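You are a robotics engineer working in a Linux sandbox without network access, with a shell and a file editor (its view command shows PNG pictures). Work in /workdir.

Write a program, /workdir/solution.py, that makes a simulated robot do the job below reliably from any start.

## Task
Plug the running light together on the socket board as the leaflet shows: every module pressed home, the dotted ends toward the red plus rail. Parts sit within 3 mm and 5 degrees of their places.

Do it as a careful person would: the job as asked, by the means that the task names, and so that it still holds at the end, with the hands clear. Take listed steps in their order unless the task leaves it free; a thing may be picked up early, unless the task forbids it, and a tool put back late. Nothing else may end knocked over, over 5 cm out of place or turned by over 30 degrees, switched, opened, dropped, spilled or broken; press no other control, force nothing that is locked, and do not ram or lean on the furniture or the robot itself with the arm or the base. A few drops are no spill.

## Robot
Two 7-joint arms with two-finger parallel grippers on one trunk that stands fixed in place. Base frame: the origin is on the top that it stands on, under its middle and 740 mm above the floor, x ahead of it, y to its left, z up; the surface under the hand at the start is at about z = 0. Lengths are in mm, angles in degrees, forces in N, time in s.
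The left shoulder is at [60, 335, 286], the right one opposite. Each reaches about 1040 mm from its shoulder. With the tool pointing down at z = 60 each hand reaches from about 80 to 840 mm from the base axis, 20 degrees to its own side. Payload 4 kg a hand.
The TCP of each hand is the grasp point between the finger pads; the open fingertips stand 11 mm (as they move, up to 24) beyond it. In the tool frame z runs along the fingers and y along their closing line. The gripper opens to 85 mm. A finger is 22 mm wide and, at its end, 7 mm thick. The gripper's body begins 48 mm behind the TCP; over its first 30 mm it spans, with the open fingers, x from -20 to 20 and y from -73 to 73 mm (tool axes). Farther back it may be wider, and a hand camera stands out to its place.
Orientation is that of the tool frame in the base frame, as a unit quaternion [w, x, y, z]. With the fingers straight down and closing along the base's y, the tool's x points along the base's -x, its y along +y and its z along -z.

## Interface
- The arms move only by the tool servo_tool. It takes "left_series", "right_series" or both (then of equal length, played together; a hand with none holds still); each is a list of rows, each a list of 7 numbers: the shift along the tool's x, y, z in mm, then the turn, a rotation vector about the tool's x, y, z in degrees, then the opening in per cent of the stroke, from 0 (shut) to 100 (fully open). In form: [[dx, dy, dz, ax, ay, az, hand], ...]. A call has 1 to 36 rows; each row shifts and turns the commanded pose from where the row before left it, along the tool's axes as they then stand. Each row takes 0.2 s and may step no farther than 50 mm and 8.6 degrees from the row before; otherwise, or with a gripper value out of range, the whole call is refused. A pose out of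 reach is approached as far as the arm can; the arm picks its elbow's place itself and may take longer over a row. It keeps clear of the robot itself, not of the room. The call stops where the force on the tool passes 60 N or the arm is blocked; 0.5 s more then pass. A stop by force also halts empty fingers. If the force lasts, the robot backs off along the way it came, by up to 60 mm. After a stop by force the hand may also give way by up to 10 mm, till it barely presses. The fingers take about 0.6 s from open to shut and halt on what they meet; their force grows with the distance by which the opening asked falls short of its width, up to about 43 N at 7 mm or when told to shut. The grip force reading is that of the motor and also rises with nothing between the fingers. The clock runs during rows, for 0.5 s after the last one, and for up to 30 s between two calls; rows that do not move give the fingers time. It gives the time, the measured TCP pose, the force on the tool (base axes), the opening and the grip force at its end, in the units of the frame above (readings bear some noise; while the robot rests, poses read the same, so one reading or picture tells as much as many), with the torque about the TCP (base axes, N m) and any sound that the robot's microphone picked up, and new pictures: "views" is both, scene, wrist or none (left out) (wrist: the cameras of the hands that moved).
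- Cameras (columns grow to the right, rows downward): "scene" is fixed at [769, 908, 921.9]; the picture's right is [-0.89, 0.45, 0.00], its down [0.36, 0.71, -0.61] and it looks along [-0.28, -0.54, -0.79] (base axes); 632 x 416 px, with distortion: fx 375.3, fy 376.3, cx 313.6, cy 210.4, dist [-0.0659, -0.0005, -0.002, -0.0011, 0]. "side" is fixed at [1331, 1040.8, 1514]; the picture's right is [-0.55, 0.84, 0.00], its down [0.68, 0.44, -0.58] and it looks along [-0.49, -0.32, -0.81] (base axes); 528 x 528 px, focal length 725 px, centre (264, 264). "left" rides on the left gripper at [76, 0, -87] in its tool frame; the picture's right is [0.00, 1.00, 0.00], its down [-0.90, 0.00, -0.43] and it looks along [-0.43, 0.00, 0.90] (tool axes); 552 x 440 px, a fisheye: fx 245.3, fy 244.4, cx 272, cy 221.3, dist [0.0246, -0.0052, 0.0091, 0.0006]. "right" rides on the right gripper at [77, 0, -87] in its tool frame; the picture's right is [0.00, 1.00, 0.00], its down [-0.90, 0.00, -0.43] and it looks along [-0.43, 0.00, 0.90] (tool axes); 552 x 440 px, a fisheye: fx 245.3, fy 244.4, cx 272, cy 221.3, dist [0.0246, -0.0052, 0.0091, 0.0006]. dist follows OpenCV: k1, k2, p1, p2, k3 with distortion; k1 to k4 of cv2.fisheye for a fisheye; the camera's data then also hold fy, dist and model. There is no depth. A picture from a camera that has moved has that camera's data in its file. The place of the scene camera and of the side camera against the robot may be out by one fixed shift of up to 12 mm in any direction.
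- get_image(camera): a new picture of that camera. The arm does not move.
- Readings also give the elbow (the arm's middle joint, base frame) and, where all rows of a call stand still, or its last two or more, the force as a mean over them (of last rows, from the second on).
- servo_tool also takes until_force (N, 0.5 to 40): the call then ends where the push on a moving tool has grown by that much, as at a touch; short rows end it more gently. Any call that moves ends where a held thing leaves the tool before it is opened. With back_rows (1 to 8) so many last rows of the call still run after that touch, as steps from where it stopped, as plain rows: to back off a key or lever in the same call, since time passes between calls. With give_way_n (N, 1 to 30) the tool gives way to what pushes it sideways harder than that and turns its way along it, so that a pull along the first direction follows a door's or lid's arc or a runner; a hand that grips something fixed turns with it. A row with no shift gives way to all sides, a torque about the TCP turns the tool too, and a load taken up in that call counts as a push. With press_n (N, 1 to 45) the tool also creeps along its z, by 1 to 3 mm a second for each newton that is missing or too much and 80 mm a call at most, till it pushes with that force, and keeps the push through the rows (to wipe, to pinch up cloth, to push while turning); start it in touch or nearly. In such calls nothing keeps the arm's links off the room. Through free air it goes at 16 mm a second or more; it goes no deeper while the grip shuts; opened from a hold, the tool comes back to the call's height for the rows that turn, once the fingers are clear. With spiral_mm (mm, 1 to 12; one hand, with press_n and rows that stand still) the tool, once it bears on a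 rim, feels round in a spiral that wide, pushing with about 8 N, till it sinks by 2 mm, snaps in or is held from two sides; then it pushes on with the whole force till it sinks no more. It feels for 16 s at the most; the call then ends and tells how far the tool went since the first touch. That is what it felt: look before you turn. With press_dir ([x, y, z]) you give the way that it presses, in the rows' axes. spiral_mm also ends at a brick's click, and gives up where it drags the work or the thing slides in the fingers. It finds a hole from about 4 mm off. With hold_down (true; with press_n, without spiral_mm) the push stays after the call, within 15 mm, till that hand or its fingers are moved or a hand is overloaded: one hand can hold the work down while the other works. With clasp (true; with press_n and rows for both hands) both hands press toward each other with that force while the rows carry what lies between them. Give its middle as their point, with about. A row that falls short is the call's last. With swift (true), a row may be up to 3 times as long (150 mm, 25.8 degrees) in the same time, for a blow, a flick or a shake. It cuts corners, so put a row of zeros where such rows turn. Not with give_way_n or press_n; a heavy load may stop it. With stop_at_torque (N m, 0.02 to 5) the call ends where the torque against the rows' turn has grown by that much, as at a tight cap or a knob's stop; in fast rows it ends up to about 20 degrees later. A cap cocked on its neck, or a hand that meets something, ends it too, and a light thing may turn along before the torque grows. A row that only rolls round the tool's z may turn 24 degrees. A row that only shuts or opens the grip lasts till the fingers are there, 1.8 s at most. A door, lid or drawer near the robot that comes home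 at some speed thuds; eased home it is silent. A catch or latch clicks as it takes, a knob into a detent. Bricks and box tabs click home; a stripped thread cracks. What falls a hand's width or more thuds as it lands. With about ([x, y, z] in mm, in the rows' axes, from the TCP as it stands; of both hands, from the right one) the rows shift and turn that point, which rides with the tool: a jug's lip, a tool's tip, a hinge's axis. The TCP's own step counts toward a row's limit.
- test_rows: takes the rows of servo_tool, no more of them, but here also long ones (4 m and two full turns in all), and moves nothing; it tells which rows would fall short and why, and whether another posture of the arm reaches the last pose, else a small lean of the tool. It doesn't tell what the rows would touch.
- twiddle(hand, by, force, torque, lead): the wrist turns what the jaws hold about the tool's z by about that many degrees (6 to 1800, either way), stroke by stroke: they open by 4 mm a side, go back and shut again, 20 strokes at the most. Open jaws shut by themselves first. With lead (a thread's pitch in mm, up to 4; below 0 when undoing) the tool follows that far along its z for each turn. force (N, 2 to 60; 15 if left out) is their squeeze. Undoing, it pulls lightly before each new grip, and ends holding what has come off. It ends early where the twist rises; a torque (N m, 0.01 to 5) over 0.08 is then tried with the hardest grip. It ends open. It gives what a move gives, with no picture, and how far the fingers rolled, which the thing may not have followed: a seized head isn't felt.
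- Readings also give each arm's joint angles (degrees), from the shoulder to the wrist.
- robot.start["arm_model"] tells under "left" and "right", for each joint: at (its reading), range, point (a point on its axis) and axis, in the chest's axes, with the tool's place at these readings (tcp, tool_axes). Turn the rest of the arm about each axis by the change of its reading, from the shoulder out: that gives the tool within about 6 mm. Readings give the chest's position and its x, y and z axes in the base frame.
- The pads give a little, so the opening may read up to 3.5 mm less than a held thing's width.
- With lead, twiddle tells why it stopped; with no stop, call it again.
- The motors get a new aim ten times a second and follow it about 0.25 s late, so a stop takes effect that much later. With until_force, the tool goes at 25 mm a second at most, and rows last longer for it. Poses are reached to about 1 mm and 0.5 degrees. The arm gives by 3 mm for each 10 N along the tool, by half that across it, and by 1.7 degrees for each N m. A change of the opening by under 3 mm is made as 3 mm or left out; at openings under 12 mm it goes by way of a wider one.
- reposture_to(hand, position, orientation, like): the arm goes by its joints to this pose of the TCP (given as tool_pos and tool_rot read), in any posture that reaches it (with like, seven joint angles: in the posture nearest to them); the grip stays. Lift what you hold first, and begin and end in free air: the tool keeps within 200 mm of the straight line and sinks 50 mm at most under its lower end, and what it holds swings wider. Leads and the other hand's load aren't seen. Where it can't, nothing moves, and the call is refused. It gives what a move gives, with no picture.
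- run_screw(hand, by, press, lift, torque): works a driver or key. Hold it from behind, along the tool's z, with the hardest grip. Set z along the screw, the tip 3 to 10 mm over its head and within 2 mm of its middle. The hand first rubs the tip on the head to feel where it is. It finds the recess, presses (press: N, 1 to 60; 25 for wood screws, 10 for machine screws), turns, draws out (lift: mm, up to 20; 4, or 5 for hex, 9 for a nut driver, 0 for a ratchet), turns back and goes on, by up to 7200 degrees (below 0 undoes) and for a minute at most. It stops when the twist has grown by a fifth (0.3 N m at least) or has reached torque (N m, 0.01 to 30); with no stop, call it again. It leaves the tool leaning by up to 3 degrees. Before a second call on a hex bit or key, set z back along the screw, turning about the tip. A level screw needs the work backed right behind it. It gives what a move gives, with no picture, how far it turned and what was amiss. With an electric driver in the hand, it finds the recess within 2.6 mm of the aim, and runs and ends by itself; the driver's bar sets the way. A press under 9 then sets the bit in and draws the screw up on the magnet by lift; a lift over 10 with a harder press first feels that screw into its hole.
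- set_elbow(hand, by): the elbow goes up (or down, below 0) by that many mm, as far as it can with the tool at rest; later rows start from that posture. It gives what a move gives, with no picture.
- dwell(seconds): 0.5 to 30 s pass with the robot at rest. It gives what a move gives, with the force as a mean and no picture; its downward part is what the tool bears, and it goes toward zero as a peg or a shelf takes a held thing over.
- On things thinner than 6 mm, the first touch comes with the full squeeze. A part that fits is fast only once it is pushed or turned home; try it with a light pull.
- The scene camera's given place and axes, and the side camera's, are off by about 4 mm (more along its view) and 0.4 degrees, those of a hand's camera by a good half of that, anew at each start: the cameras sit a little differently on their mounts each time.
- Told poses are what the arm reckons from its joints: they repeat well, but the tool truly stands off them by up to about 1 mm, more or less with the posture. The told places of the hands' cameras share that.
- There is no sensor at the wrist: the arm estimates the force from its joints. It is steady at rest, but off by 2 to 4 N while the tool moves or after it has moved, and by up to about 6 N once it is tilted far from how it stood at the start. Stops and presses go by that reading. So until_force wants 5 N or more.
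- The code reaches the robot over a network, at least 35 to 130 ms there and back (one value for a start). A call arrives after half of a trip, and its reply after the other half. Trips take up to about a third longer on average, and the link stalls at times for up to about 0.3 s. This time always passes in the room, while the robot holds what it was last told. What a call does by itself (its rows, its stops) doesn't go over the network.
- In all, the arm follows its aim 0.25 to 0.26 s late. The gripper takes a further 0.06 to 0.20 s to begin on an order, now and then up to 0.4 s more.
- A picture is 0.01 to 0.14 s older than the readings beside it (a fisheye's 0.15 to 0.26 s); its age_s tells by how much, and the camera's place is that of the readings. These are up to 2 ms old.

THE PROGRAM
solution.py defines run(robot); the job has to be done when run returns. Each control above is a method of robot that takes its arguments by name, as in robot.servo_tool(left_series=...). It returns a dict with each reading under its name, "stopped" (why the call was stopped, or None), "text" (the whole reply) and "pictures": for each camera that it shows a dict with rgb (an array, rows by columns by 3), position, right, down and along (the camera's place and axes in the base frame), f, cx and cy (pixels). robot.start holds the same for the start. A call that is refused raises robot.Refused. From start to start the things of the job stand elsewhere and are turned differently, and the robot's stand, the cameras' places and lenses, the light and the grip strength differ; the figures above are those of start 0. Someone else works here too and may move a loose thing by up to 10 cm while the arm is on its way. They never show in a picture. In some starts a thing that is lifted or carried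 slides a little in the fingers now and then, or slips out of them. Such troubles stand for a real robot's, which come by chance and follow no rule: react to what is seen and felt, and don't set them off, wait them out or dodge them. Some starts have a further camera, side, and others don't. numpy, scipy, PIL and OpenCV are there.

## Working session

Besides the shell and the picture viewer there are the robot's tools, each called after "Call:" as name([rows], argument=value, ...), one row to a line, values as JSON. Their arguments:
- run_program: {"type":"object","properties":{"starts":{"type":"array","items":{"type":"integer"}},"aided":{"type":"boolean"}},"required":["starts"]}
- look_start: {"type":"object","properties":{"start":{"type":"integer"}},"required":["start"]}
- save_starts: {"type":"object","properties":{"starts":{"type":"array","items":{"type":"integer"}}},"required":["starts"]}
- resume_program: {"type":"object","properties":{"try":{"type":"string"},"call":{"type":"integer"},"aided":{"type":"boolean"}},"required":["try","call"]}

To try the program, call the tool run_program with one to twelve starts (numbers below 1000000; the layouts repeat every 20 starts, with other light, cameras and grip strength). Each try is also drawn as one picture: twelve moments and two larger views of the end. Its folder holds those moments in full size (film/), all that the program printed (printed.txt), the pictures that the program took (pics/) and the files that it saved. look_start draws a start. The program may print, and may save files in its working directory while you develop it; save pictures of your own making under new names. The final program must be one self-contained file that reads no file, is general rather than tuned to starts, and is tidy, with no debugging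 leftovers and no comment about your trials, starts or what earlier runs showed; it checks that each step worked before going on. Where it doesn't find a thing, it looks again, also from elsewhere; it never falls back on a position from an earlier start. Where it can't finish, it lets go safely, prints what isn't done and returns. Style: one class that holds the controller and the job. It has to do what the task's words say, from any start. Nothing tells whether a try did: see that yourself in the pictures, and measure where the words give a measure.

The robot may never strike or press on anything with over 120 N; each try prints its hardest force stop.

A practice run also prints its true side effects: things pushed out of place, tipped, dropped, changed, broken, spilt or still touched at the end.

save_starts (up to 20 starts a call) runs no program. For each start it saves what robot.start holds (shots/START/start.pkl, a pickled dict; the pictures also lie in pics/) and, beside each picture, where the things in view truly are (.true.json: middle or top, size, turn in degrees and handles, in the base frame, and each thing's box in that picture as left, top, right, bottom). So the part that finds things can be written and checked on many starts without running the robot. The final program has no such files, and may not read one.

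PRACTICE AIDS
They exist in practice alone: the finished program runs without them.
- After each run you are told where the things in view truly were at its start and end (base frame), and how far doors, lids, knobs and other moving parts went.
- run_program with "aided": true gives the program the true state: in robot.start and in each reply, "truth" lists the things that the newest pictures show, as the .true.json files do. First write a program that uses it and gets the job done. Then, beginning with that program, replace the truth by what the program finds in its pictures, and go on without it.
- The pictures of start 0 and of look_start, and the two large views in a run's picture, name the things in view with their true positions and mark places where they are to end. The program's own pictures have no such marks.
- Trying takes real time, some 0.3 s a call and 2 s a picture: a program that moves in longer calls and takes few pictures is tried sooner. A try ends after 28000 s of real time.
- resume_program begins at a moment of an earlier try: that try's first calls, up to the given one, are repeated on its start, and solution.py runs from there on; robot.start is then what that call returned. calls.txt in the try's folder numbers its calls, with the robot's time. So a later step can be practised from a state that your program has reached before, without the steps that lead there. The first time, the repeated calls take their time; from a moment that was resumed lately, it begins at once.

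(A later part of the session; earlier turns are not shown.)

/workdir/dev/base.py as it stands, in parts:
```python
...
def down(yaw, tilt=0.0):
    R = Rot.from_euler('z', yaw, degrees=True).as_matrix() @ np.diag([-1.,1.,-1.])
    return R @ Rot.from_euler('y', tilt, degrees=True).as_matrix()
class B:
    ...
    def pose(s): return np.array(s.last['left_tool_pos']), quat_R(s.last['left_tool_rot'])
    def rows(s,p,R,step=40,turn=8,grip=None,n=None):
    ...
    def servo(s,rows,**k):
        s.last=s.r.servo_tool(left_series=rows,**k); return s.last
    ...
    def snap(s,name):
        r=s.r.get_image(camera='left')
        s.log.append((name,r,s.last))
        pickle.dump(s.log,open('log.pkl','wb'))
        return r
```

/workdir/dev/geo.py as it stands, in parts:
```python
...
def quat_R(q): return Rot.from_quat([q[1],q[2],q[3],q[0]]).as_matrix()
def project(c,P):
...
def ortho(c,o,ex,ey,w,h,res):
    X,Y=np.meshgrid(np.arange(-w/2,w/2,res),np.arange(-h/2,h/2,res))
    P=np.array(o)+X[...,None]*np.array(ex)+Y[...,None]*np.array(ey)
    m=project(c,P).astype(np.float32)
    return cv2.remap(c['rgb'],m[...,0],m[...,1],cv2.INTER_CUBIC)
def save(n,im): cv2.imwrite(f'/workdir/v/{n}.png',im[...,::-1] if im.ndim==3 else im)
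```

```bash
cd /workdir; head -60 runs/003_start0/printed.txt; cd dev; cat > t1.py <<'EOF'
from geo import *
L=pickle.load(open('../runs/003_start0/log.pkl','rb'))
C={n:r['pictures']['left'] for n,r,l in L}
for n,r,l in L:
    c=C[n];R=quat_R(l['left_tool_rot']);p=np.array(l['left_tool_pos'])
    print(n,np.round(R.T@(c['position']-p),2),np.round(R.T@c['right'],4),np.round(R.T@c['along'],4),c['age_s'])
g=[C[k]['rgb'] for k in C]
save('a',np.vstack([np.hstack(g[j:j+4]) for j in (0,4,8,12)]))
save('b',np.vstack([cv2.resize(C[k]['rgb'][::-1,::-1][130:400],None,fx=2.6,fy=2.6,interpolation=cv2.INTER_CUBIC) for k in ('leaf0','leaf2')]))
EOF
python3 t1.py
```

```text
move [545. 415. 200.] err [ 0.6 -1.2 -1.2] [ 0.04  0.11 -0.18] F [-0.6, -0.1, 0.6] open 0.0 34.9 t 1.8 None [0.3, 30.5, 16.1, 86.9, -8.9, 63.9, -117.2]
2.9 [545.2, 414.8, 199.6] [0.002, 0.383, 0.924, 0.001] [-0.7, 0.5, 0.5] [0.2, 30.3, 16.1, 87.1, -9.0, 63.7, -117.1]
4.0 [545.1, 414.8, 199.5] [0.002, 0.383, 0.924, 0.001] [-0.7, 0.5, 0.6] [0.2, 30.3, 16.1, 87.1, -9.0, 63.7, -117.1]
5.2 [545.1, 414.8, 199.6] [0.002, 0.383, 0.924, 0.001] [-0.5, 0.5, 0.6] [0.2, 30.3, 16.1, 87.1, -9.0, 63.7, -117.1]
6.3 [545.1, 414.8, 199.5] [0.002, 0.383, 0.924, 0.001] [-0.3, 0.6, 0.6] [0.2, 30.3, 16.1, 87.1, -9.0, 63.7, -117.1]
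move [530.9 301.9 190. ] err [-0.26  0.44  0.6 ] [0.22 0.39 0.06] F [-0.3, -1.6, 3.2] open 84.8 0.1 t 8.8 None [-57.8, 36.0, -41.9, 126.3, -82.0, 27.8, -33.2]
9.9 [530.4, 301.9, 190.7] [0.423, 0.34, 0.821, -0.178] [-0.3, -2.0, 3.0]
11.0 [530.4, 301.9, 190.7] [0.424, 0.339, 0.821, -0.177] [-0.3, -1.9, 3.0]
12.2 [530.4, 301.9, 190.7] [0.424, 0.339, 0.821, -0.177] [-0.3, -1.9, 2.9]
move [594.5 365.5 190. ] err [ 0.2  0.5 -0.1] [-0.16 -0.12 -0.11] F [-0.6, -1.5, 2.5] open 84.8 0.0 t 13.7 None [-53.8, 40.4, -32.9, 110.6, -65.1, 35.9, -49.2]
14.8 [594.4, 365.7, 190.2] [0.428, 0.339, 0.819, -0.177] [-0.7, -1.4, 2.6]
15.9 [594.4, 365.7, 190.1] [0.428, 0.339, 0.819, -0.177] [-0.6, -1.5, 2.8]
17.0 [594.4, 365.7, 190.1] [0.428, 0.339, 0.819, -0.177] [-0.5, -1.5, 2.6]
move [658.1 429.1 190. ] err [ 0.06 -0.24 -0.1 ] [-0.23 -0.03 -0.21] F [-0.4, -2.2, 3.0] open 84.8 0.1 t 18.4 None [-49.0, 46.1, -25.1, 92.8, -55.2, 45.4, -61.1]
19.5 [658.1, 428.9, 190.0] [0.428, 0.339, 0.819, -0.177] [-0.3, -2.2, 3.3]
20.6 [658.1, 428.9, 190.0] [0.428, 0.339, 0.819, -0.177] [-0.5, -2.3, 3.3]
21.7 [658.1, 428.9, 190.0] [0.428, 0.339, 0.819, -0.177] [-0.8, -2.4, 3.2]
move [545. 415. 200.] err [0.8 0.2 1.3] [-0.04 -0.11  0.08] F [-0.3, -0.2, 1.3] open 84.8 0.0 t 23.9 None [-4.7, 30.0, 8.5, 86.5, -4.8, 63.7, -120.9]
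zero row 24.7 [545.6, 414.9, 199.8] [-0.001, 0.383, 0.924, 0.0] [-0.5, 0.4, 1.3]
zero row 25.5 [545.6, 415.0, 199.9] [-0.001, 0.383, 0.924, 0.0] [-0.6, 0.3, 1.5]
zero row 26.4 [545.6, 415.0, 199.9] [-0.001, 0.383, 0.924, 0.0] [-0.5, 0.6, 1.4]
small row 27.2 [545.6, 414.9, 199.9] [-0.001, 0.383, 0.924, 0.0] [-0.6, 0.4, 1.2]
small row 28.0 [545.0, 415.5, 199.8] [-0.001, 0.383, 0.924, 0.0] [-0.4, 0.3, 1.8]
small row 28.8 [545.0, 415.4, 199.9] [-0.001, 0.383, 0.924, 0.0] [-0.5, 0.5, 1.8]
small row 29.7 [544.9, 415.4, 199.8] [-0.001, 0.383, 0.924, 0.0] [-0.5, 0.3, 1.6]
small row 30.5 [545.0, 415.4, 199.8] [-0.001, 0.383, 0.924, 0.0] [-0.4, 0.5, 1.8]
small row 31.3 [544.5, 416.8, 199.8] [-0.001, 0.383, 0.924, 0.0] [-0.2, -0.1, 1.1]
zero row 32.2 [544.5, 416.7, 199.9] [-0.001, 0.383, 0.924, 0.0] [-0.2, -0.2, 1.1]
zero row 33.0 [544.5, 416.8, 199.8] [-0.001, 0.383, 0.924, 0.0] [-0.3, 0.0, 1.1]
zero row 33.9 [544.5, 416.7, 199.8] [-0.001, 0.383, 0.924, 0.0] [-0.3, 0.1, 1.0]
move [545. 415. 130.] err [-0.5 -0.1  0.3] [ 0.04  0.11 -0.03] F [0.0, -1.0, 0.0] open 34.1 0.0 t 35.4 None [-5.7, 35.1, 6.8, 92.3, -4.7, 53.0, -120.9]
36.5 [544.6, 414.9, 130.5] [-0.001, 0.383, 0.924, 0.0] [0.0, -1.2, 0.1]
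37.6 [544.6, 414.9, 130.5] [-0.001, 0.383, 0.924, 0.0] [0.0, -1.2, 0.2]
move [502.6 344.3 110. ] err [ 0.03 -0.19  0.4 ] [ 0.11 -0.04  0.08] F [0.0, -0.7, 0.9] open 34.1 0.0 t 39.0 None [3.1, 31.8, 7.2, 103.7, -5.1, 44.8, -128.4]
40.1 [502.8, 344.4, 110.2] [-0.001, 0.383, 0.924, 0.0] [0.1, -0.7, 1.0]
41.2 [502.8, 344.4, 110.3] [-0.001, 0.383, 0.924, 0.0] [0.3, -0.4, 0.9]
move [615.7 457.4 110. ] err [-0.41  0.37 -1.  ] [ 0.06 -0.15 -0.03] F [-1.9, -1.1, -0.5] open 34.1 0.1 t 43.0 None [-9.7, 45.4, 6.4, 75.9, -5.4, 58.8, -118.1]
44.1 [615.2, 457.3, 109.4] [0.003, 0.383, 0.924, 0.002] [-1.3, -1.3, -0.2]
45.2 [615.1, 457.3, 109.3] [0.003, 0.383, 0.924, 0.002] [-1.4, -1.1, -0.3]
move [545. 415. 130.] err [0.5 0.4 1.2] [-0.34  0.11  0.11] F [0.5, -0.1, 0.9] open 34.1 0.1 t 47.2 None [2.1, 35.9, 19.5, 92.3, -14.2, 54.4, -157.7]
48.4 [545.7, 415.2, 130.8] [-0.002, 0.0, 1.0, -0.003] [0.5, -1.1, 1.1]
49.5 [545.8, 415.2, 130.9] [-0.002, 0.0, 1.0, -0.003] [0.3, -1.0, 1.0]
move [573.3 443.3 130. ] err [0.42 0.02 0.9 ] [ 0.15 -0.06  0.39] F [-0.7, 0.2, 1.0] open 34.1 0.0 t 51.5 None [21.1, 52.5, 64.9, 86.2, -48.7, 72.7, -175.5]
52.6 [573.4, 443.7, 130.7] [0.0, -0.385, 0.923, 0.001] [-0.5, -0.1, 1.3]
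53.7 [573.4, 443.7, 130.6] [0.0, -0.385, 0.923, 0.001] [-0.6, -0.2, 1.3]
move [545. 415. 130.] err [-0.7 -0.5  0.4] [-0.16 -0.32 -0.32] F [0.6, 0.1, 1.1] open 34.1 0.1 t 57.9 None [9.9, 37.3, 31.9, 93.4, -23.1, 55.7, -59.8]
59.0 [544.4, 414.3, 130.4] [0.003, 0.708, 0.706, 0.001] [1.0, 0.0, 1.4]
60.1 [544.4, 414.3, 130.4] [0.003, 0.708, 0.706, 0.001] [0.9, 0.1, 1.3]
move [516.7 386.7 130. ] err [ 0.28  0.38 -0.6 ] [ 0.32  0.13 -0.23] F [-1.2, -1.1, 1.5] open 34.1 0.1 t 62.1 None [7.4, 32.7, 21.6, 99.3, -14.5, 50.8, -24.5]
63.2 [517.1, 386.9, 129.3] [-0.002, 0.924, 0.382, 0.0] [-1.2, -1.1, 1.5]
64.3 [517.1, 386.9, 129.4] [-0.002, 0.924, 0.382, 0.0] [-1.2, -1.0, 1.5]
move [523.8 436.2 130. ] err [-0.59  0.39 -0.3 ] [ 0.11 -0.11 -0.34] F [-1.4, -1.3, 0.4] open 34.1 0.1 t 66.3 None [-7.1, 33.3, 9.1, 96.1, -6.3, 51.0, 18.9]
67.4 [523.5, 436.1, 130.2] [-0.001, 1.0, -0.001, 0.002] [-1.4, -1.4, 0.6]
68.5 [523.4, 436.1, 130.1] [-0.001, 1.0, -0.001, 0.002] [-1.4, -1.5, 0.6]
move [502.6 457.4 130. ] err [-0.17  0.07  0.6 ] [-0.42  0.18 -0.03] F [-0.8, -2.0, 1.5] open 34.1 0.0 t 70.6 None [-18.7, 32.0, -3.5, 98.2, 2.0, 50.1, 59.6]
71.7 [502.4, 457.3, 130.3] [0.004, 0.924, -0.382, -0.002] [-0.9, -1.8, 1.5]
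72.8 [502.4, 457.3, 130.4] [0.004, 0.924, -0.382, -0.002] [-0.9, -1.9, 1.6]
move [545. 415. 130.] err [0.4 0.2 0.5] [-0.04  0.14  0.28] F [-1.4, -0.3, 0.8] open 34.1 0.0 t 76.0 None [22.4, 31.3, 34.0, 110.3, -8.9, 27.6, -32.7]
77.1 [545.2, 415.4, 130.3] [-0.068, 0.91, 0.377, 0.16] [-1.5, 0.1, 0.9]
78.2 [545.3, 415.4, 130.3] [-0.068, 0.909, 0.378, 0.16] [-1.4, 0.0, 0.9]
closed [ 75.97  -0.73 -88.43] [-0.0019  1.     -0.0013] [-4.306e-01  5.000e-04  9.025e-01] 0.178
leaf0 [ 75.05  -0.39 -88.  ] [-0.0022  1.      0.0021] [-0.4314 -0.0029  0.9022] 0.195
leaf1 [ 74.85  -0.78 -87.64] [-2.1e-03  1.0e+00 -4.0e-04] [-4.319e-01 -6.000e-04  9.019e-01] 0.182
leaf2 [ 75.51  -0.64 -87.71] [-2.e-03  1.e+00 -6.e-04] [-4.320e-01 -3.000e-04  9.019e-01] 0.196
cal0 [ 76.25  -0.67 -88.06] [-2.e-04  1.e+00 -2.e-03] [-0.431   0.0018  0.9024] 0.198
cal1 [ 76.03  -0.74 -87.96] [-2.0e-04  1.0e+00 -2.1e-03] [-0.4312  0.0017  0.9022] 0.191
cal2 [ 75.94  -0.43 -88.11] [-1.1e-03  1.0e+00 -9.0e-04] [-4.309e-01  3.000e-04  9.025e-01] 0.184
cal3 [ 7.665e+01 -3.000e-02 -8.760e+01] [-9.e-04  1.e+00 -1.e-04] [-4.331e-01 -4.000e-04  9.013e-01] 0.21
cal4 [ 76.37   0.33 -87.76] [-0.0016  1.0001  0.0015] [-0.4325 -0.0021  0.9016] 0.21
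cal5 [ 75.55  -0.62 -88.32] [-8.0e-04  1.0e+00 -1.4e-03] [-4.286e-01  9.000e-04  9.034e-01] 0.192
cal6 [ 74.95  -0.29 -88.29] [-1.3000e-03  1.0001e+00 -9.0000e-04] [-4.283e-01  4.000e-04  9.037e-01] 0.205
cal7 [ 75.15   0.27 -87.9 ] [-1.4e-03  1.0e+00 -1.0e-04] [-4.294e-01 -4.000e-04  9.032e-01] 0.198
cal8 [ 75.32   0.75 -88.05] [-0.0014  0.9999  0.0027] [-0.4279 -0.0031  0.9039] 0.205
cal9 [ 75.73  -0.3  -87.98] [-2.e-03  1.e+00 -7.e-04] [-4.299e-01 -2.000e-04  9.030e-01] 0.196
cal10 [ 75.89  -0.76 -88.07] [-6.0e-04  1.0e+00 -1.7e-03] [-0.432   0.0013  0.9019] 0.21
cal11 [ 76.18  -0.73 -87.62] [-2.0e-04  1.0e+00 -1.7e-03] [-0.4309  0.0014  0.9024] 0.2
```

View /workdir/v/a.png

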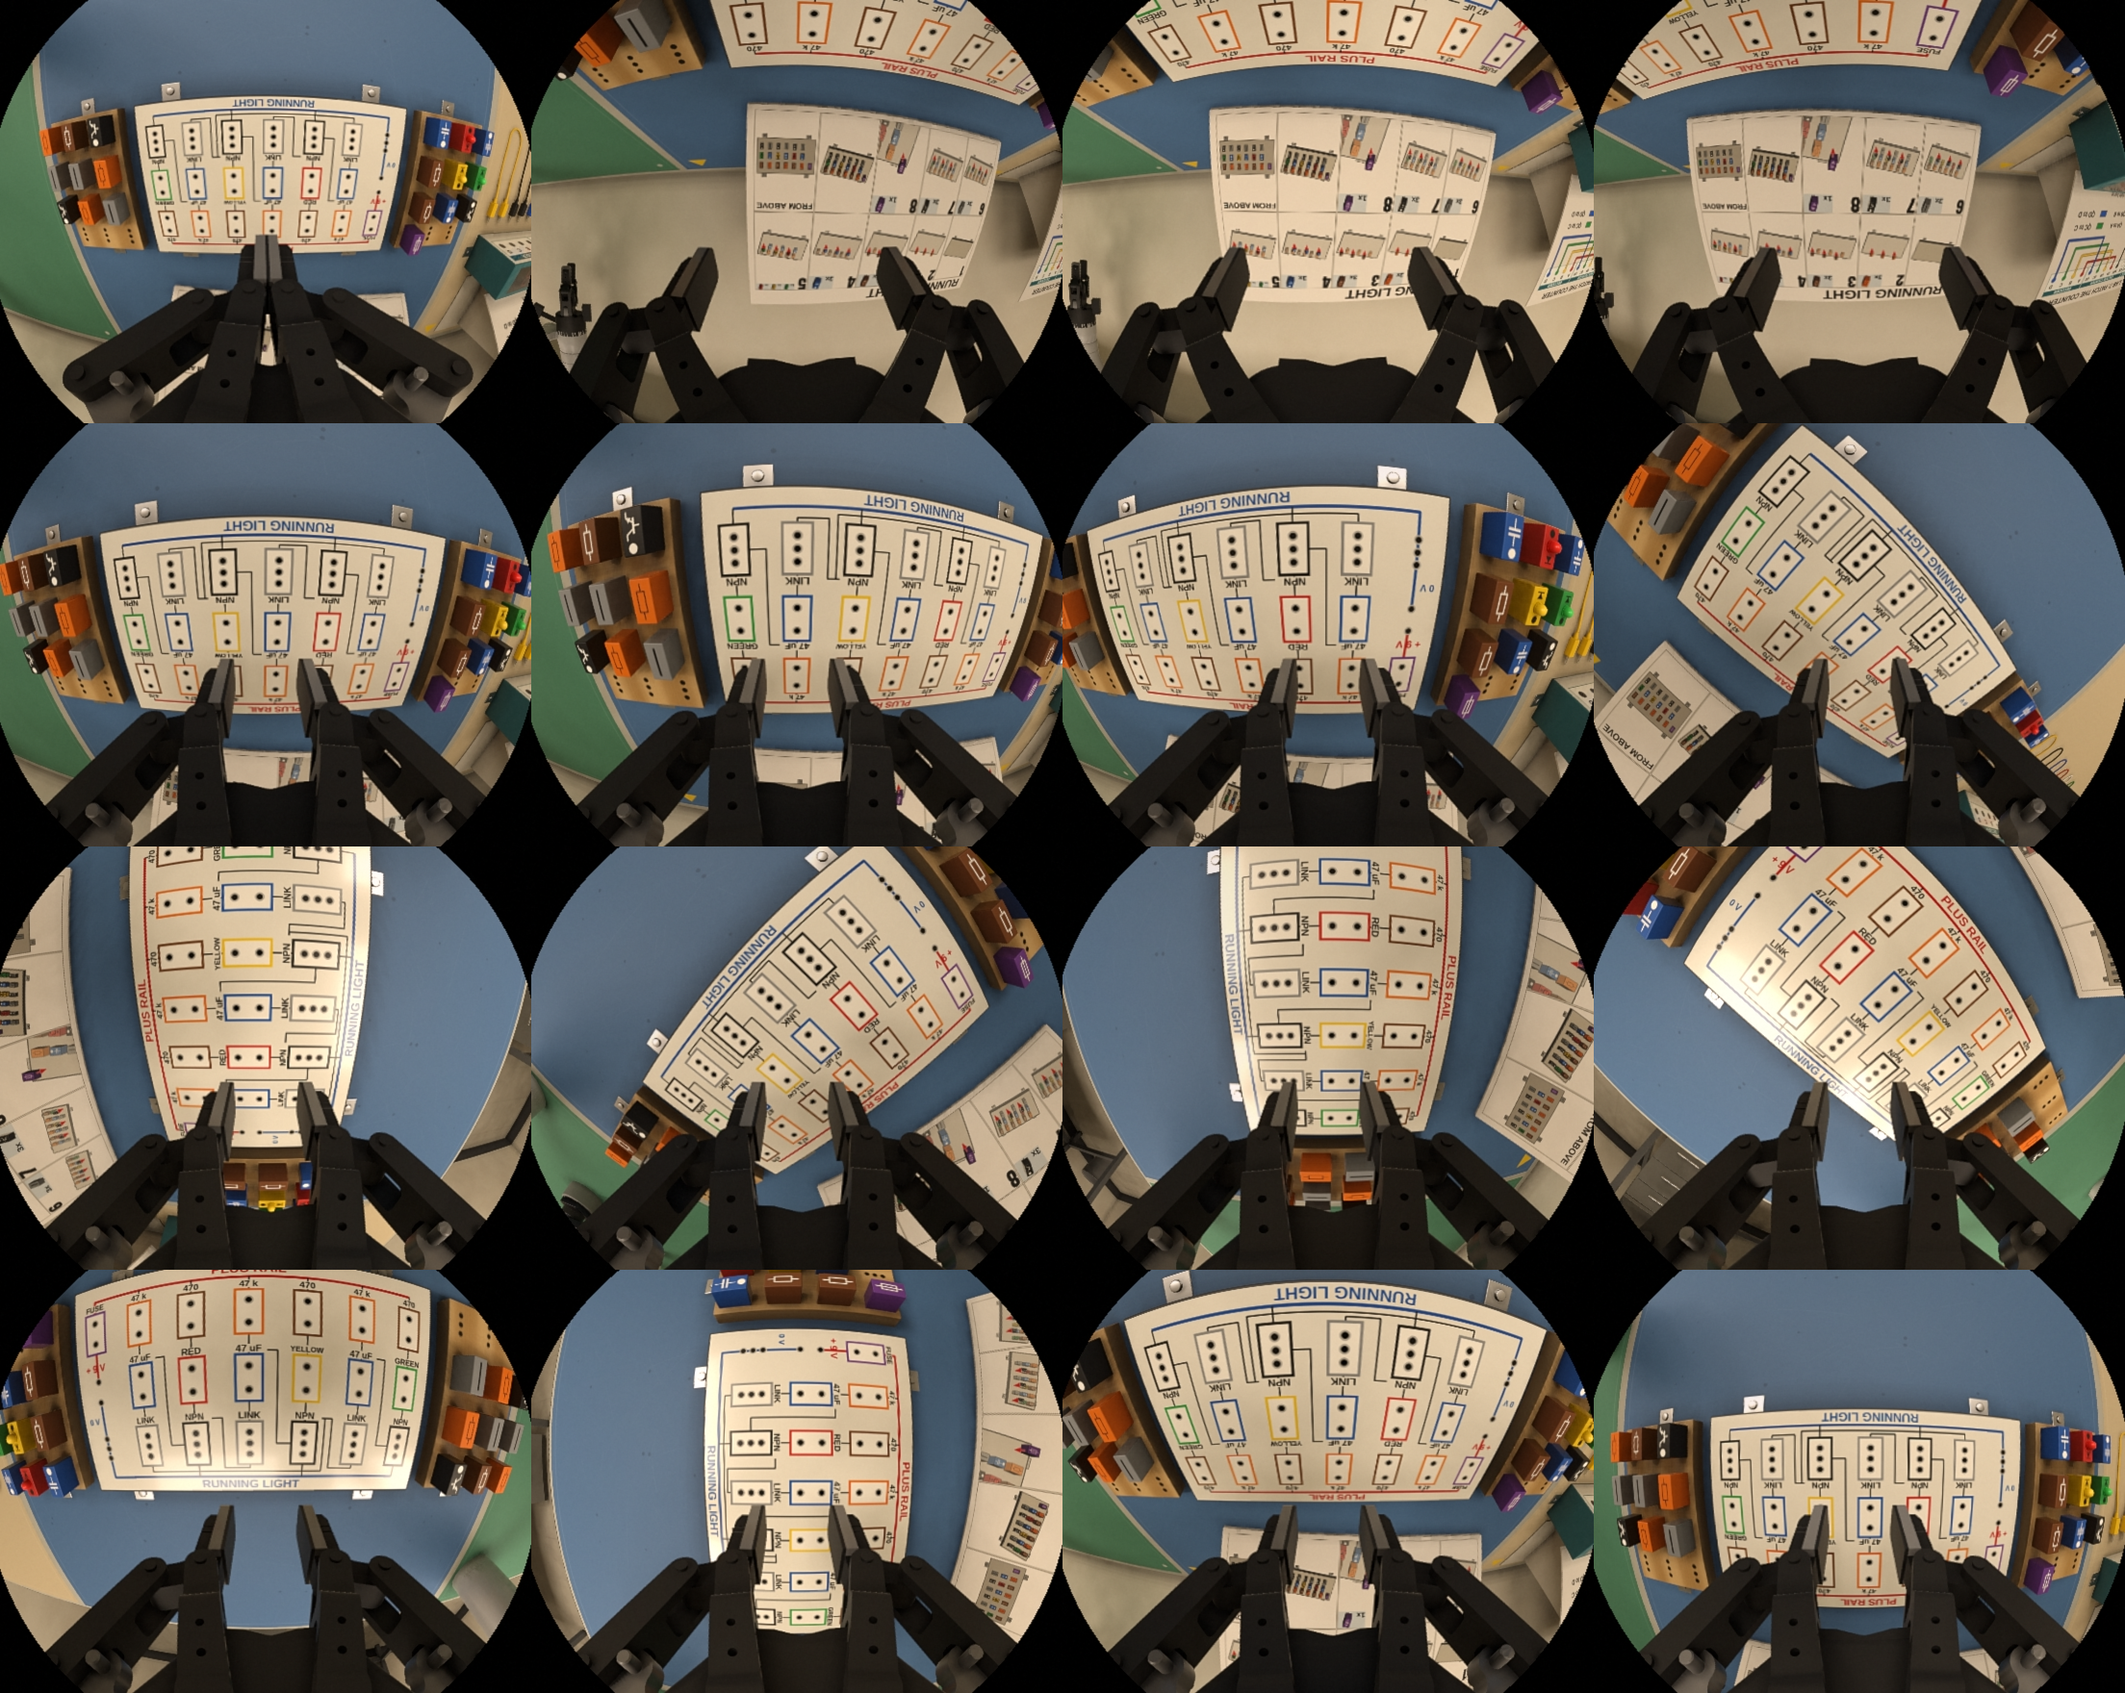

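View /workdir/v/b.png

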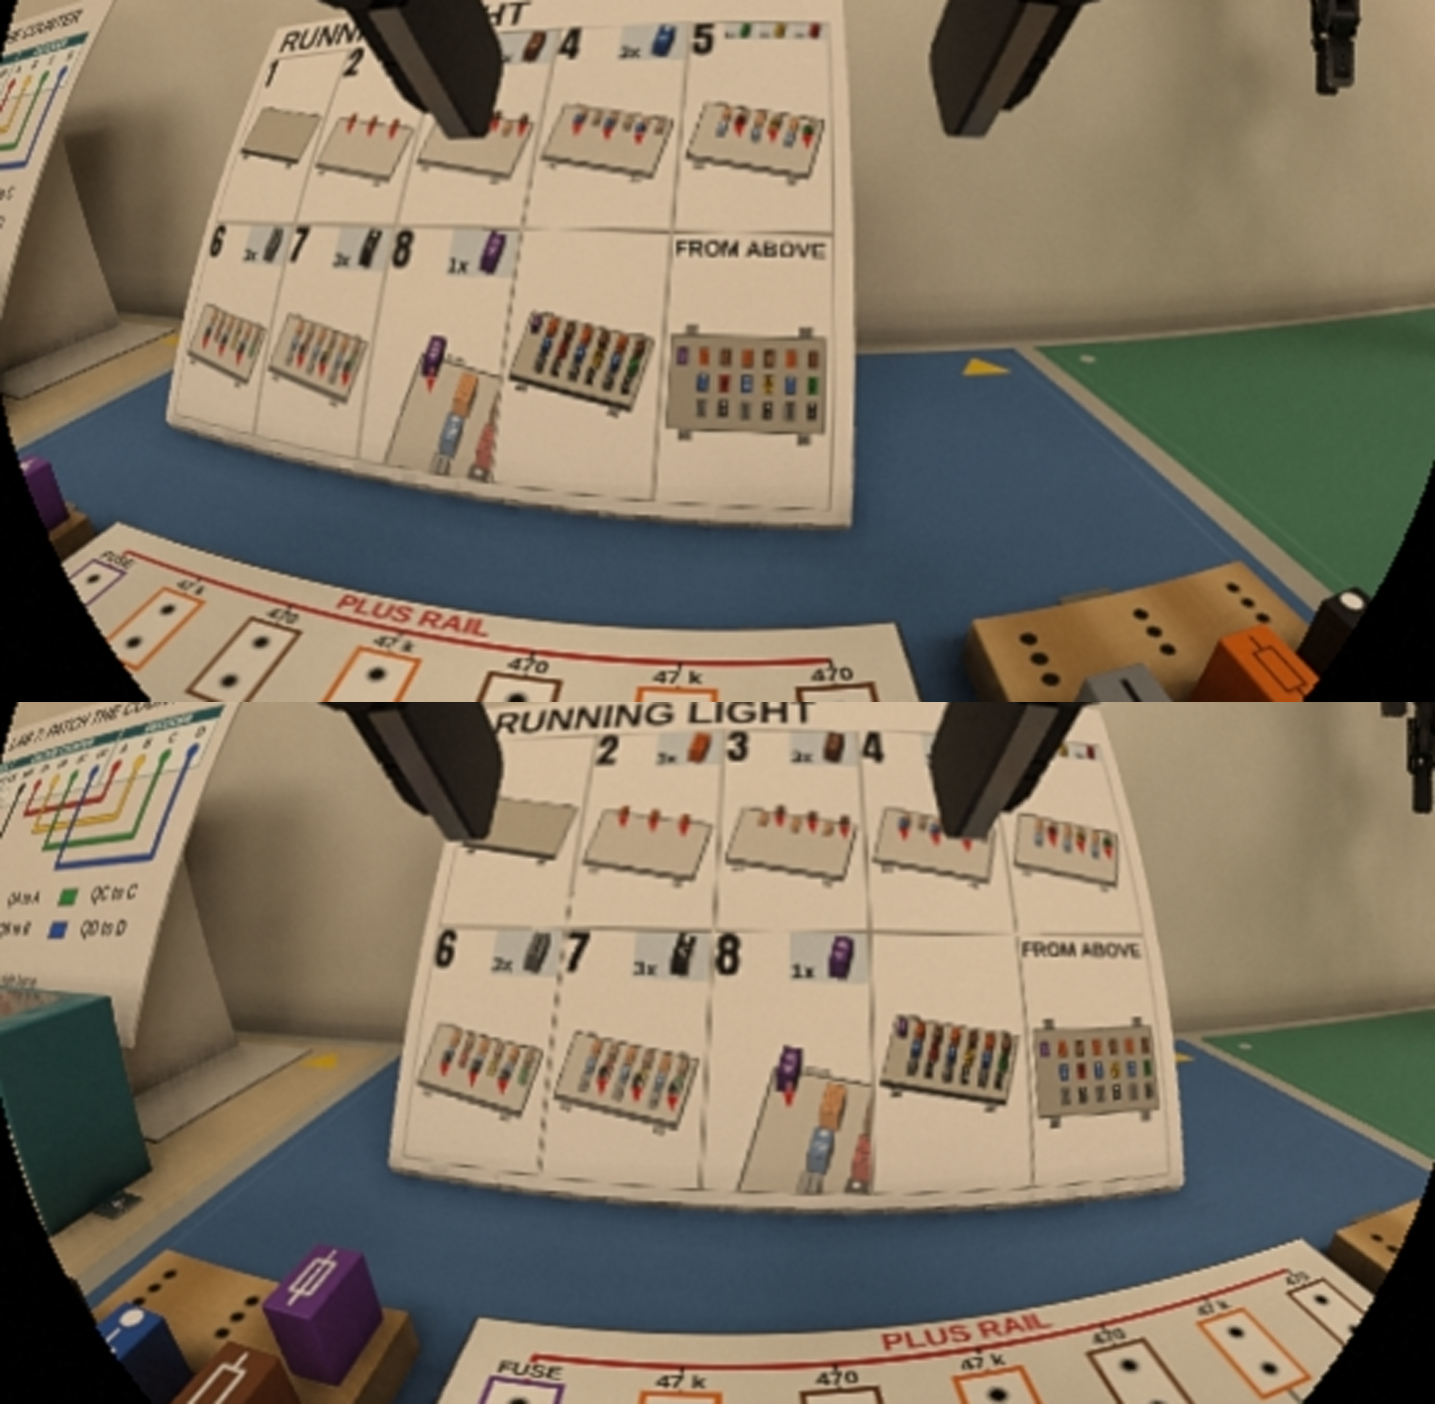

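```bash
cd /workdir/dev; cat >> geo.py <<'EOF'
from scipy.optimize import least_squares
HOLES=np.array([[45*(i-3),54*(1-j)+d,0] for i in range(7) for j in range(3) for d in ((-9.5,9.5) if j<2 else (-9.5,0,9.5))],float)
def T(R,p):
    M=np.eye(4);M[:3,:3]=R;M[:3,3]=p;return M
def camT(c): 
    R=np.array([c['right'],c['down'],c['along']]).T; return T(Rot.from_matrix(R).as_matrix(),c['position'])
def toolT(l): return T(quat_R(l['left_tool_rot']),l['left_tool_pos'])
def withT(c,M):
    d=dict(c);d['position']=M[:3,3];d['right'],d['down'],d['along']=M[:3,:3].T;return d
def expm(x): return T(Rot.from_rotvec(x[3:],degrees=True).as_matrix(),x[:3])
def logm(M): return np.r_[M[:3,3],Rot.from_matrix(M[:3,:3]).as_rotvec(degrees=True)]
def app(M,P): return P@M[:3,:3].T+M[:3,3]
inv=np.linalg.inv
def holes(c,reach):
    "c: camera in the board frame"
    res=.25; g=dict(c); g['rgb']=c['rgb'].astype(np.float32).mean(2)
    n=int(4.2/res); yy,xx=np.mgrid[-n:n+1,-n:n+1]*res; r=np.hypot(xx,yy)
    t=np.clip((r-2.0)/1.2,0,1).astype(np.float32)
    out=[]
    for i,h in enumerate(HOLES):
        w=2*(n+int(reach/res))+1
        p=ortho(g,h+[res/2,res/2,0],[1,0,0],[0,1,0],w*res,w*res,res)
        if p.std()<3: continue
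        s=cv2.matchTemplate(p,t,cv2.TM_CCOEFF_NORMED)
        y,x=np.unravel_index(s.argmax(),s.shape)
        if s[y,x]<.8 or not(0<x<s.shape[1]-1 and 0<y<s.shape[0]-1): continue
        dx=.5*(s[y,x-1]-s[y,x+1])/(s[y,x-1]-2*s[y,x]+s[y,x+1]);dy=.5*(s[y-1,x]-s[y+1,x])/(s[y-1,x]-2*s[y,x]+s[y+1,x])
        m=s.shape[0]//2
        out.append((i,project(c,h+[(x+dx-m)*res,(y+dy-m)*res,0])))
    return np.array([o[0] for o in out]),np.array([o[1] for o in out])
def pnp(c,M):
    for reach in (4.5,2,1.5):
        idx,px=holes(withT(c,M),reach)
        r=least_squares(lambda x:(project(withT(c,M@expm(x)),HOLES[idx])-px).ravel(),np.zeros(6),loss='soft_l1',f_scale=.3)
        M=M@expm(r.x)
    return M,idx,px,r.fun.reshape(-1,2)
EOF
cat > t2.py <<'EOF'
from geo import *
np.set_printoptions(suppress=True,precision=2,linewidth=200)
L=pickle.load(open('../runs/003_start0/log.pkl','rb'))
Bd=T(Rot.from_euler('z',-135,degrees=True).as_matrix(),[552,422,28.])
u=np.array([.7071,.7071,0]); v=np.array([.7071,-.7071,0])
Bd[:3,3]=np.array([545,415,28.])+u*(760-711)*.25+v*(460-424)*.25
print(Bd[:3,3])
D=[]
for n,r,l in L:
    if n.startswith('leaf'): continue
    c=r['pictures']['left']
    M,idx,px,res=pnp(c,inv(Bd)@camT(c))
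    print(n,len(idx),np.sqrt((res**2).mean()),logm(camT(c)@inv(M)))
    D.append((c,l,M,idx,px))
for name,f in (('cam',lambda c,l:camT(c)),('tool',lambda c,l:toolT(l))):
    X0=inv(f(*D[1][:2]))@camT(D[1][0])
    def fun(x):
        o=[]
        for c,l,M,idx,px in D:
            e=logm(inv(Bd@expm(x[:6])@M)@f(c,l)@X0@expm(x[6:12]))
            o.append(e*[1,1,1,3,3,3])
        return np.concatenate(o)
    r=least_squares(fun,np.zeros(12))
    print(name,'board',logm(Bd@expm(r.x[:6])),'mount',r.x[6:],logm(X0@expm(r.x[6:])));print(r.fun.reshape(-1,6)/[1,1,1,3,3,3])
# intrinsics + hole layout
def fun(x):
    o=[]
    H=HOLES.copy();row=np.round(H[:,1]/54);H[:,1]=row*(54+x[8])+(H[:,1]-54*row)*(1+x[9]/9.5)
    for k,(c,l,M,idx,px) in enumerate(D):
        d=withT(c,M@expm(x[10+6*k:16+6*k]));d['f']=c['f']+x[0];d['fy']=c['fy']+x[1];d['cx']=c['cx']+x[2];d['cy']=c['cy']+x[3];d['dist']=c['dist']+np.r_[x[4:6],0,0]
        o.append((project(d,H[idx])-px).ravel())
    return np.concatenate(o)
r=least_squares(fun,np.zeros(10+6*len(D)),loss='soft_l1',f_scale=.2)
np.set_printoptions(precision=4);print(r.x[:10],np.sqrt((r.fun**2).mean()))
EOF
python3 t2.py
```

```text
[560.03 417.3   28.  ]
closed 49 0.047558528621054516 [ 560.75  416.57   28.81   -0.01    0.14 -135.01]
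cal0 45 0.04954592228985949 [ 561.19  416.83   28.86    0.02    0.1  -135.01]
cal1 45 0.03393506962332597 [ 561.17  416.67   28.89    0.04    0.12 -134.99]
cal2 46 0.052414751612377165 [ 561.22  416.66   28.76    0.04    0.04 -135.01]
cal3 42 0.05805517978536042 [ 559.02  415.17   28.61    0.03   -0.13 -135.  ]
cal4 35 0.05400322762171379 [ 558.77  412.4    28.67    0.09   -0.19 -135.04]
cal5 44 0.05433496433113306 [ 563.83  416.44   28.92    0.14    0.19 -135.03]
cal6 9 0.02426699380712825 [ 558.7   420.79   29.42    0.67   -0.79 -135.06]
cal7 10 0.07879229014801324 [ 558.45  418.15   28.77    0.47   -0.14 -135.01]
cal8 14 0.09166841047359124 [ 556.3   416.58   29.31    0.54   -0.61 -134.96]
cal9 8 0.029527457242351875 [ 557.86  420.15   29.19    0.31    0.15 -135.01]
cal10 49 0.06519935289137621 [ 560.48  417.42   27.69   -0.03    0.13 -135.03]
cal11 36 0.042047826275311964 [ 562.16  415.89   29.33    0.1     0.08 -134.96]
cam board [ 560.07  416.94   28.14    0.22   -0.2  -135.19] mount [ 0.29 -1.29  0.51 -0.24 -0.05  0.17] [ 0.29 -1.29  0.51 -0.24 -0.05  0.17]
[[ 0.53  1.21  0.44  0.08 -0.03 -0.02]
 [ 0.91  0.87  0.27  0.05 -0.02 -0.02]
 [ 0.76  1.13  0.41  0.05  0.01 -0.03]
 [ 0.87  0.39  0.41 -0.01 -0.02 -0.01]
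 [-1.77 -1.43 -0.35 -0.07  0.03 -0.  ]
 [-2.27 -4.51 -1.72 -0.15  0.06  0.05]
 [ 4.46  0.47  0.09  0.03 -0.14 -0.05]
 [-5.3  -1.87 -1.12 -0.08  0.52  0.29]
 [-0.65  1.06  0.76 -0.07 -0.08 -0.05]
 [ 3.55  2.51  1.03  0.16 -0.05 -0.08]
 [-2.79 -1.24 -0.65 -0.07 -0.26 -0.04]
 [ 0.89 -0.65  1.07  0.08  0.01  0.  ]
 [ 0.83  2.01 -0.57  0.01 -0.03 -0.05]]
tool board [ 560.4   417.05   27.21    0.07   -0.19 -135.18] mount [ 0.98 -1.25  1.56 -0.19 -0.18  0.15] [ 76.7    0.31 -86.11 -20.16 -20.21  88.57]
[[ 0.51  0.84  0.78  0.05  0.01 -0.06]
 [ 0.96  0.96  0.43  0.04 -0.06  0.01]
 [ 0.91  1.02  0.51  0.06 -0.04  0.01]
 [ 0.72  0.3   0.35 -0.03  0.02  0.  ]
 [-1.94 -1.15 -0.52 -0.01  0.04  0.01]
 [-2.23 -4.47 -1.92 -0.11  0.09  0.03]
 [ 4.41  0.39  0.32 -0.04 -0.14 -0.03]
 [-5.32 -2.09 -1.01 -0.1   0.5   0.28]
 [-0.66  1.24  0.57 -0.02 -0.12 -0.09]
 [ 3.49  2.42  1.    0.05 -0.01 -0.08]
 [-2.82 -0.85 -0.79  0.01 -0.23 -0.1 ]
 [ 1.09 -0.57  1.19  0.13 -0.03  0.05]
 [ 0.9   1.91 -0.83 -0.01 -0.04 -0.04]]
[ 0.2503  0.0401 -0.3033  0.0482  0.0001 -0.0003  6.8791 -3.7206  0.0035 -0.0075] 0.04816256352941758
```

```bash
cd /workdir/dev; cat >> geo.py <<'EOF'
def coarse(c,M,reach=14):
    res=.5; g=withT(c,M); g['rgb']=c['rgb'].astype(np.float32).mean(2)
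    p=np.log(np.maximum(ortho(g,[0,0,0],[1,0,0],[0,1,0],360,240,res),0)+10)
    d=cv2.GaussianBlur(p,(0,0),3.2/res)-cv2.GaussianBlur(p,(0,0),1.4/res)
    d=np.clip(d,0,.35)
    n=int(reach/res);acc=0
    for h in HOLES:
        x,y=int(round((h[0]+180)/res)),int(round((h[1]+120)/res))
        acc=acc+d[y-n:y+n+1,x-n:x+n+1]
    y,x=np.unravel_index(acc.argmax(),acc.shape)
    return T(np.eye(3),[-(x-n)*res,-(y-n)*res,0])@M
EOF
sed -i 's/pnp(c,inv(Bd)@camT(c))/pnp(c,coarse(c,inv(Bd)@camT(c)))/' t2.py; python3 t2.py
```

```text
[560.03 417.3   28.  ]
closed 49 0.047560629714543695 [ 560.75  416.57   28.81   -0.01    0.14 -135.01]
cal0 45 0.049546658429925776 [ 561.19  416.83   28.86    0.02    0.1  -135.01]
cal1 45 0.03393899167495334 [ 561.17  416.67   28.89    0.04    0.12 -134.99]
cal2 46 0.05241475113795897 [ 561.22  416.66   28.76    0.04    0.04 -135.01]
cal3 42 0.05805590596239528 [ 559.02  415.17   28.61    0.03   -0.13 -135.  ]
cal4 35 0.0540256979956938 [ 558.77  412.4    28.67    0.09   -0.19 -135.04]
cal5 44 0.0543291672716336 [ 563.83  416.44   28.92    0.14    0.19 -135.03]
cal6 35 0.046808696977136084 [ 565.47  414.08   28.83    0.35    0.05 -135.03]
cal7 42 0.0636950245197081 [ 565.11  411.44   28.66    0.39   -0.06 -135.01]
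cal8 49 0.0937455786690564 [ 562.88  409.89   28.92    0.35   -0.12 -134.99]
cal9 37 0.05421905041021899 [ 564.66  413.41   29.39    0.28    0.03 -134.97]
cal10 49 0.06519836033197719 [ 560.48  417.42   27.69   -0.03    0.13 -135.03]
cal11 36 0.042047257091095476 [ 562.16  415.89   29.33    0.1     0.08 -134.96]
cam board [ 562.01  413.31   25.91    0.18   -0.03 -135.04] mount [-1.99  1.03  3.81 -0.13  0.05  0.07] [-1.99  1.03  3.81 -0.13  0.05  0.07]
[[-0.25  0.27 -0.08  0.05 -0.01 -0.  ]
 [ 0.11  0.07 -0.17  0.01 -0.   -0.  ]
 [-0.11  0.22 -0.16  0.02  0.02 -0.01]
 [ 0.02 -0.16  0.07 -0.04 -0.01  0.  ]
 [ 0.16 -0.21  0.08 -0.05 -0.04 -0.03]
 [-0.04 -0.06  0.15 -0.02 -0.03  0.02]
 [ 0.15  0.05 -0.23  0.02 -0.04  0.01]
 [-0.08  0.04  0.05  0.02  0.05  0.05]
 [-0.01 -0.06  0.13  0.03  0.02  0.01]
 [ 0.15 -0.1  -0.02 -0.02 -0.01 -0.02]
 [-0.17 -0.21  0.15 -0.04  0.04 -0.01]
 [ 0.1   0.06 -0.14  0.05 -0.01 -0.02]
 [-0.04  0.1   0.17 -0.02  0.03 -0.02]]
tool board [ 562.35  413.42   24.94    0.03   -0.02 -135.03] mount [-1.31  1.05  4.9  -0.09 -0.08  0.04] [ 73.19  -1.98 -84.08 -20.13 -20.07  88.46]
[[-0.26 -0.09  0.26  0.01  0.02 -0.04]
 [ 0.15  0.16 -0.01  0.01 -0.05  0.03]
 [ 0.04  0.11 -0.07  0.02 -0.02  0.03]
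 [-0.13 -0.25  0.01 -0.06  0.03  0.02]
 [-0.01  0.08 -0.09  0.02 -0.02 -0.01]
 [ 0.   -0.02 -0.05  0.01  0.01  0.  ]
 [ 0.11 -0.03 -0.   -0.05 -0.03  0.04]
 [-0.1  -0.18  0.16 -0.01  0.03  0.03]
 [-0.02  0.12 -0.05  0.08 -0.02 -0.03]
 [ 0.1  -0.2  -0.05 -0.13  0.03 -0.02]
 [-0.2   0.16  0.    0.03  0.07 -0.07]
 [ 0.29  0.15 -0.01  0.1  -0.06  0.03]
 [ 0.03 -0.01 -0.1  -0.04  0.02 -0.01]]
[ 0.2901  0.0858  0.0031  0.0613 -0.     -0.0004  1.0418  7.2632 -0.0044 -0.0076] 0.0502505891866793
```

```bash
cd /workdir; cat dev/base.py > solution.py; cat >> solution.py <<'EOF'
def W(x,y,z):
    a=np.radians(-135.03); return np.array([562.35+x*np.cos(a)-y*np.sin(a),413.42+x*np.sin(a)+y*np.cos(a),z])
def show(b,tag):
    r=b.last;p,R=b.pose();a=np.radians(-135.03);d=p-[562.35,413.42,0]
    print(tag,'t',r['time'],np.round([d[0]*np.cos(a)+d[1]*np.sin(a),-d[0]*np.sin(a)+d[1]*np.cos(a),d[2]],2),'F',r['left_contact_force'],'M',r['left_moment'],'o',r['left_opening'],r['left_grasp_force'],r['stopped'],{k:v for k,v in r.items() if not k.startswith(('left_','right_','chest')) and k not in('text','pictures','time','stopped','truth')})
def run(robot):
    b=B(robot)
    R=down(-45)
    def go(x,y,z,**k):
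        b.servo(b.rows(W(x,y,z),R,step=k.pop('step',40),grip=k.pop('grip',None)),**k); show(b,'go')
    def still(n=2,**k):
        b.servo([[0,0,0,0,0,0,b.grip]]*n,**k); show(b,'still')
    for n,((sx,sy),(tx,ty),(ex,ey)) in enumerate([((202,-25.5),(-90,54),(0,0)),((247,25.5),(0,54),(1.5,0)),((292,-76.5),(90,54),(0,2.5))]):
        go(sx,sy,100,grip=38); still(); b.snap(f'above{n}')
        go(sx,sy,52,step=15); still(); b.snap(f'at{n}')
        b.grip=0; still(1); still(); b.snap(f'grip{n}')
        for i in range(5):
            b.servo([[0,0,-3,0,0,0,0]]); show(b,'pull')
        go(sx,sy,115); still(); b.snap(f'lifted{n}')
        go(tx+ex,ty+ey,115); go(tx+ex,ty+ey,78,step=15); still(); b.snap(f'over{n}')
        for i in range(16):
            b.servo([[0,0,2,0,0,0,0]]); show(b,'push')
            if abs(b.last['left_contact_force'][2])>35: break
        b.snap(f'in{n}')
        if n==2:
            b.servo([[0,0,-7,0,0,0,0]]); show(b,'back')
            still(3,press_n=25,spiral_mm=4); print(b.last['text'])
        b.grip=38; still(1); still(); b.snap(f'open{n}')
        go(tx,ty,115); still(); b.snap(f'up{n}')
EOF
```

```text
(no output)
```

Call:
run_program(starts=[0])

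```text
start 0: the program ran to its end; ended at 119 s after 131 calls; force stops 0; side effects: none; picture: runs/004_start0/film.png
truly, at the start (base frame, mm): fuse module middle [759.0, 502.0, 28.0], turned -135.0 degrees; orange resistor module middle [406.0, 221.0, 28.0], turned -135.0 degrees; brown resistor module middle [687.0, 575.0, 28.0], turned -135.0 degrees; capacitor module middle [755.0, 570.0, 28.0], turned -135.0 degrees; red lamp module middle [683.0, 642.0, 33.0], turned 45.0 degrees; link module middle [338.0, 225.0, 28.0], turned -135.0 degrees; transistor module middle [374.0, 189.0, 28.0], turned -135.0 degrees; orange resistor module middle [401.0, 289.0, 28.0], turned -135.0 degrees; brown resistor module middle [333.0, 293.0, 28.0], turned -135.0 degrees; capacitor module middle [715.0, 674.0, 28.0], turned 45.0 degrees; yellow lamp module middle [719.0, 606.0, 33.0], turned -135.0 degrees; link module middle [437.0, 253.0, 28.0], turned -135.0 degrees; transistor module middle [365.0, 325.0, 28.0], turned -135.0 degrees; orange resistor module middle [302.0, 261.0, 28.0], turned -135.0 degrees; brown resistor module middle [723.0, 538.0, 28.0], turned -135.0 degrees; capacitor module middle [651.0, 611.0, 28.0], turned -135.0 degrees
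truly, at the end (base frame, mm): fuse module middle [759.0, 502.0, 28.0], turned -135.0 degrees; orange resistor module middle [600.0, 375.0, 32.0], turned -135.0 degrees; brown resistor module middle [687.0, 575.0, 28.0], turned -135.0 degrees; capacitor module middle [755.0, 570.0, 28.0], turned -135.0 degrees; red lamp module middle [683.0, 642.0, 33.0], turned 45.0 degrees; link module middle [338.0, 225.0, 28.0], turned -135.0 degrees; transistor module middle [374.0, 189.0, 28.0], turned -135.0 degrees; orange resistor module middle [664.0, 439.0, 32.0], turned -135.0 degrees; brown resistor module middle [333.0, 293.0, 28.0], turned -135.0 degrees; capacitor module middle [715.0, 674.0, 28.0], turned 45.0 degrees; yellow lamp module middle [719.0, 606.0, 33.0], turned -135.0 degrees; link module middle [437.0, 253.0, 28.0], turned -135.0 degrees; transistor module middle [365.0, 325.0, 28.0], turned -135.0 degrees; orange resistor module middle [536.0, 312.0, 36.0], turned -135.0 degrees; brown resistor module middle [723.0, 538.0, 28.0], turned -135.0 degrees; capacitor module middle [651.0, 611.0, 28.0], turned -135.0 degrees
rn about the tool's z of": [360.0, -90.0]}
push t 106.1 [89.75 56.95 71.4 ] F [-12.4, 0.3, 37.9] M [0.45, 0.03, -0.08] o 18.9 43.1 None {"left joints allow a turn about the tool's z of": [360.0, -90.0]}
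back t 107.1 [89.75 56.95 71.4 ] F [-8.6, 0.2, 24.6] M [0.44, -0.19, -0.09] o 18.9 43.1 None {"left joints allow a turn about the tool's z of": [360.0, -90.0]}
still t 114.2 [91.52 50.8  60.7 ] F [0.7, -1.3, 1.4] M [0.39, -0.07, 0.0] o 18.9 42.7 stopped in row 3 (left hand): it sank and bears again, or is held from two sides; the commanded pose is now the measured one {"left joints allow a turn about the tool's z of": [360.0, -90.0], 'the left tool went since the first touch': [-5.7, 3.0, -10.4], 'stopped in row 3 (left hand)': 'it sank and bears again, or is held from two sides; the commanded pose is now the measured one'}
time: 114.2
left_tool_pos: [533.5, 312.8, 60.7]
left_tool_rot: [0.035, 0.383, 0.923, 0.005]
left_contact_force: [0.7, -1.3, 1.4]
left_mean force: [-1.93, -0.86, 9.57]
left_moment: [0.39, -0.07, 0.0]
left_opening: 18.9
left_grasp_force: 42.7
left_joint angles: [9.2, 38.1, 11.6, 104.4, -14.3, 34.9, -123.7]
left_elbow: [318.1, 294.1, 616.0]
right_tool_pos: [364.7, -258.2, 244.2]
right_tool_rot: [0.001, -0.001, 1.0, -0.001]
right_contact_force: [-0.1, 0.2, -0.2]
right_mean force: [-0.07, -0.2, -0.13]
right_moment: [-0.06, -0.02, 0.01]
right_opening: 85.2
right_grasp_force: 0.0
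right_joint angles: [-105.2, -39.7, -76.3, 112.3, -38.9, 81.1, -140.2]
right_elbow: [121.8, -63.0, 605.1]
left joints allow a turn about the tool's z of: [360.0, -90.0]
the left tool went since the first touch: [-5.7, 3.0, -10.4]
chest position: [0.1, 0.1, 285.7]
chest axes: [[1.0, 0.0, 0.0], [0.0, 1.0, 0.0], [0.0, 0.0, 1.0]]
stopped in row 3 (left hand): it sank and bears again, or is held from two sides; the commanded pose is now the measured one
still t 115.3 [91.73 50.73 60.5 ] F [-1.0, -1.9, 0.8] M [0.19, -0.26, 0.0] o 32.8 0.0 None {"left joints allow a turn about the tool's z of": [360.0, -90.0]}
still t 116.3 [91.52 50.8  60.7 ] F [-1.0, -2.0, 0.7] M [0.2, -0.26, 0.0] o 32.8 0.0 None {"left joints allow a turn about the tool's z of": [360.0, -90.0]}
go t 117.5 [ 90.18  53.84 115.1 ] F [0.1, -1.2, 1.5] M [0.19, 0.0, 0.2] o 32.8 0.0 None {"left joints allow a turn about the tool's z of": [360.0, -90.0]}
still t 118.6 [ 89.89  53.27 115.1 ] F [-0.5, -0.9, 1.9] M [0.26, -0.09, 0.15] o 32.8 0.1 None {"left joints allow a turn about the tool's z of": [360.0, -90.0]}
```

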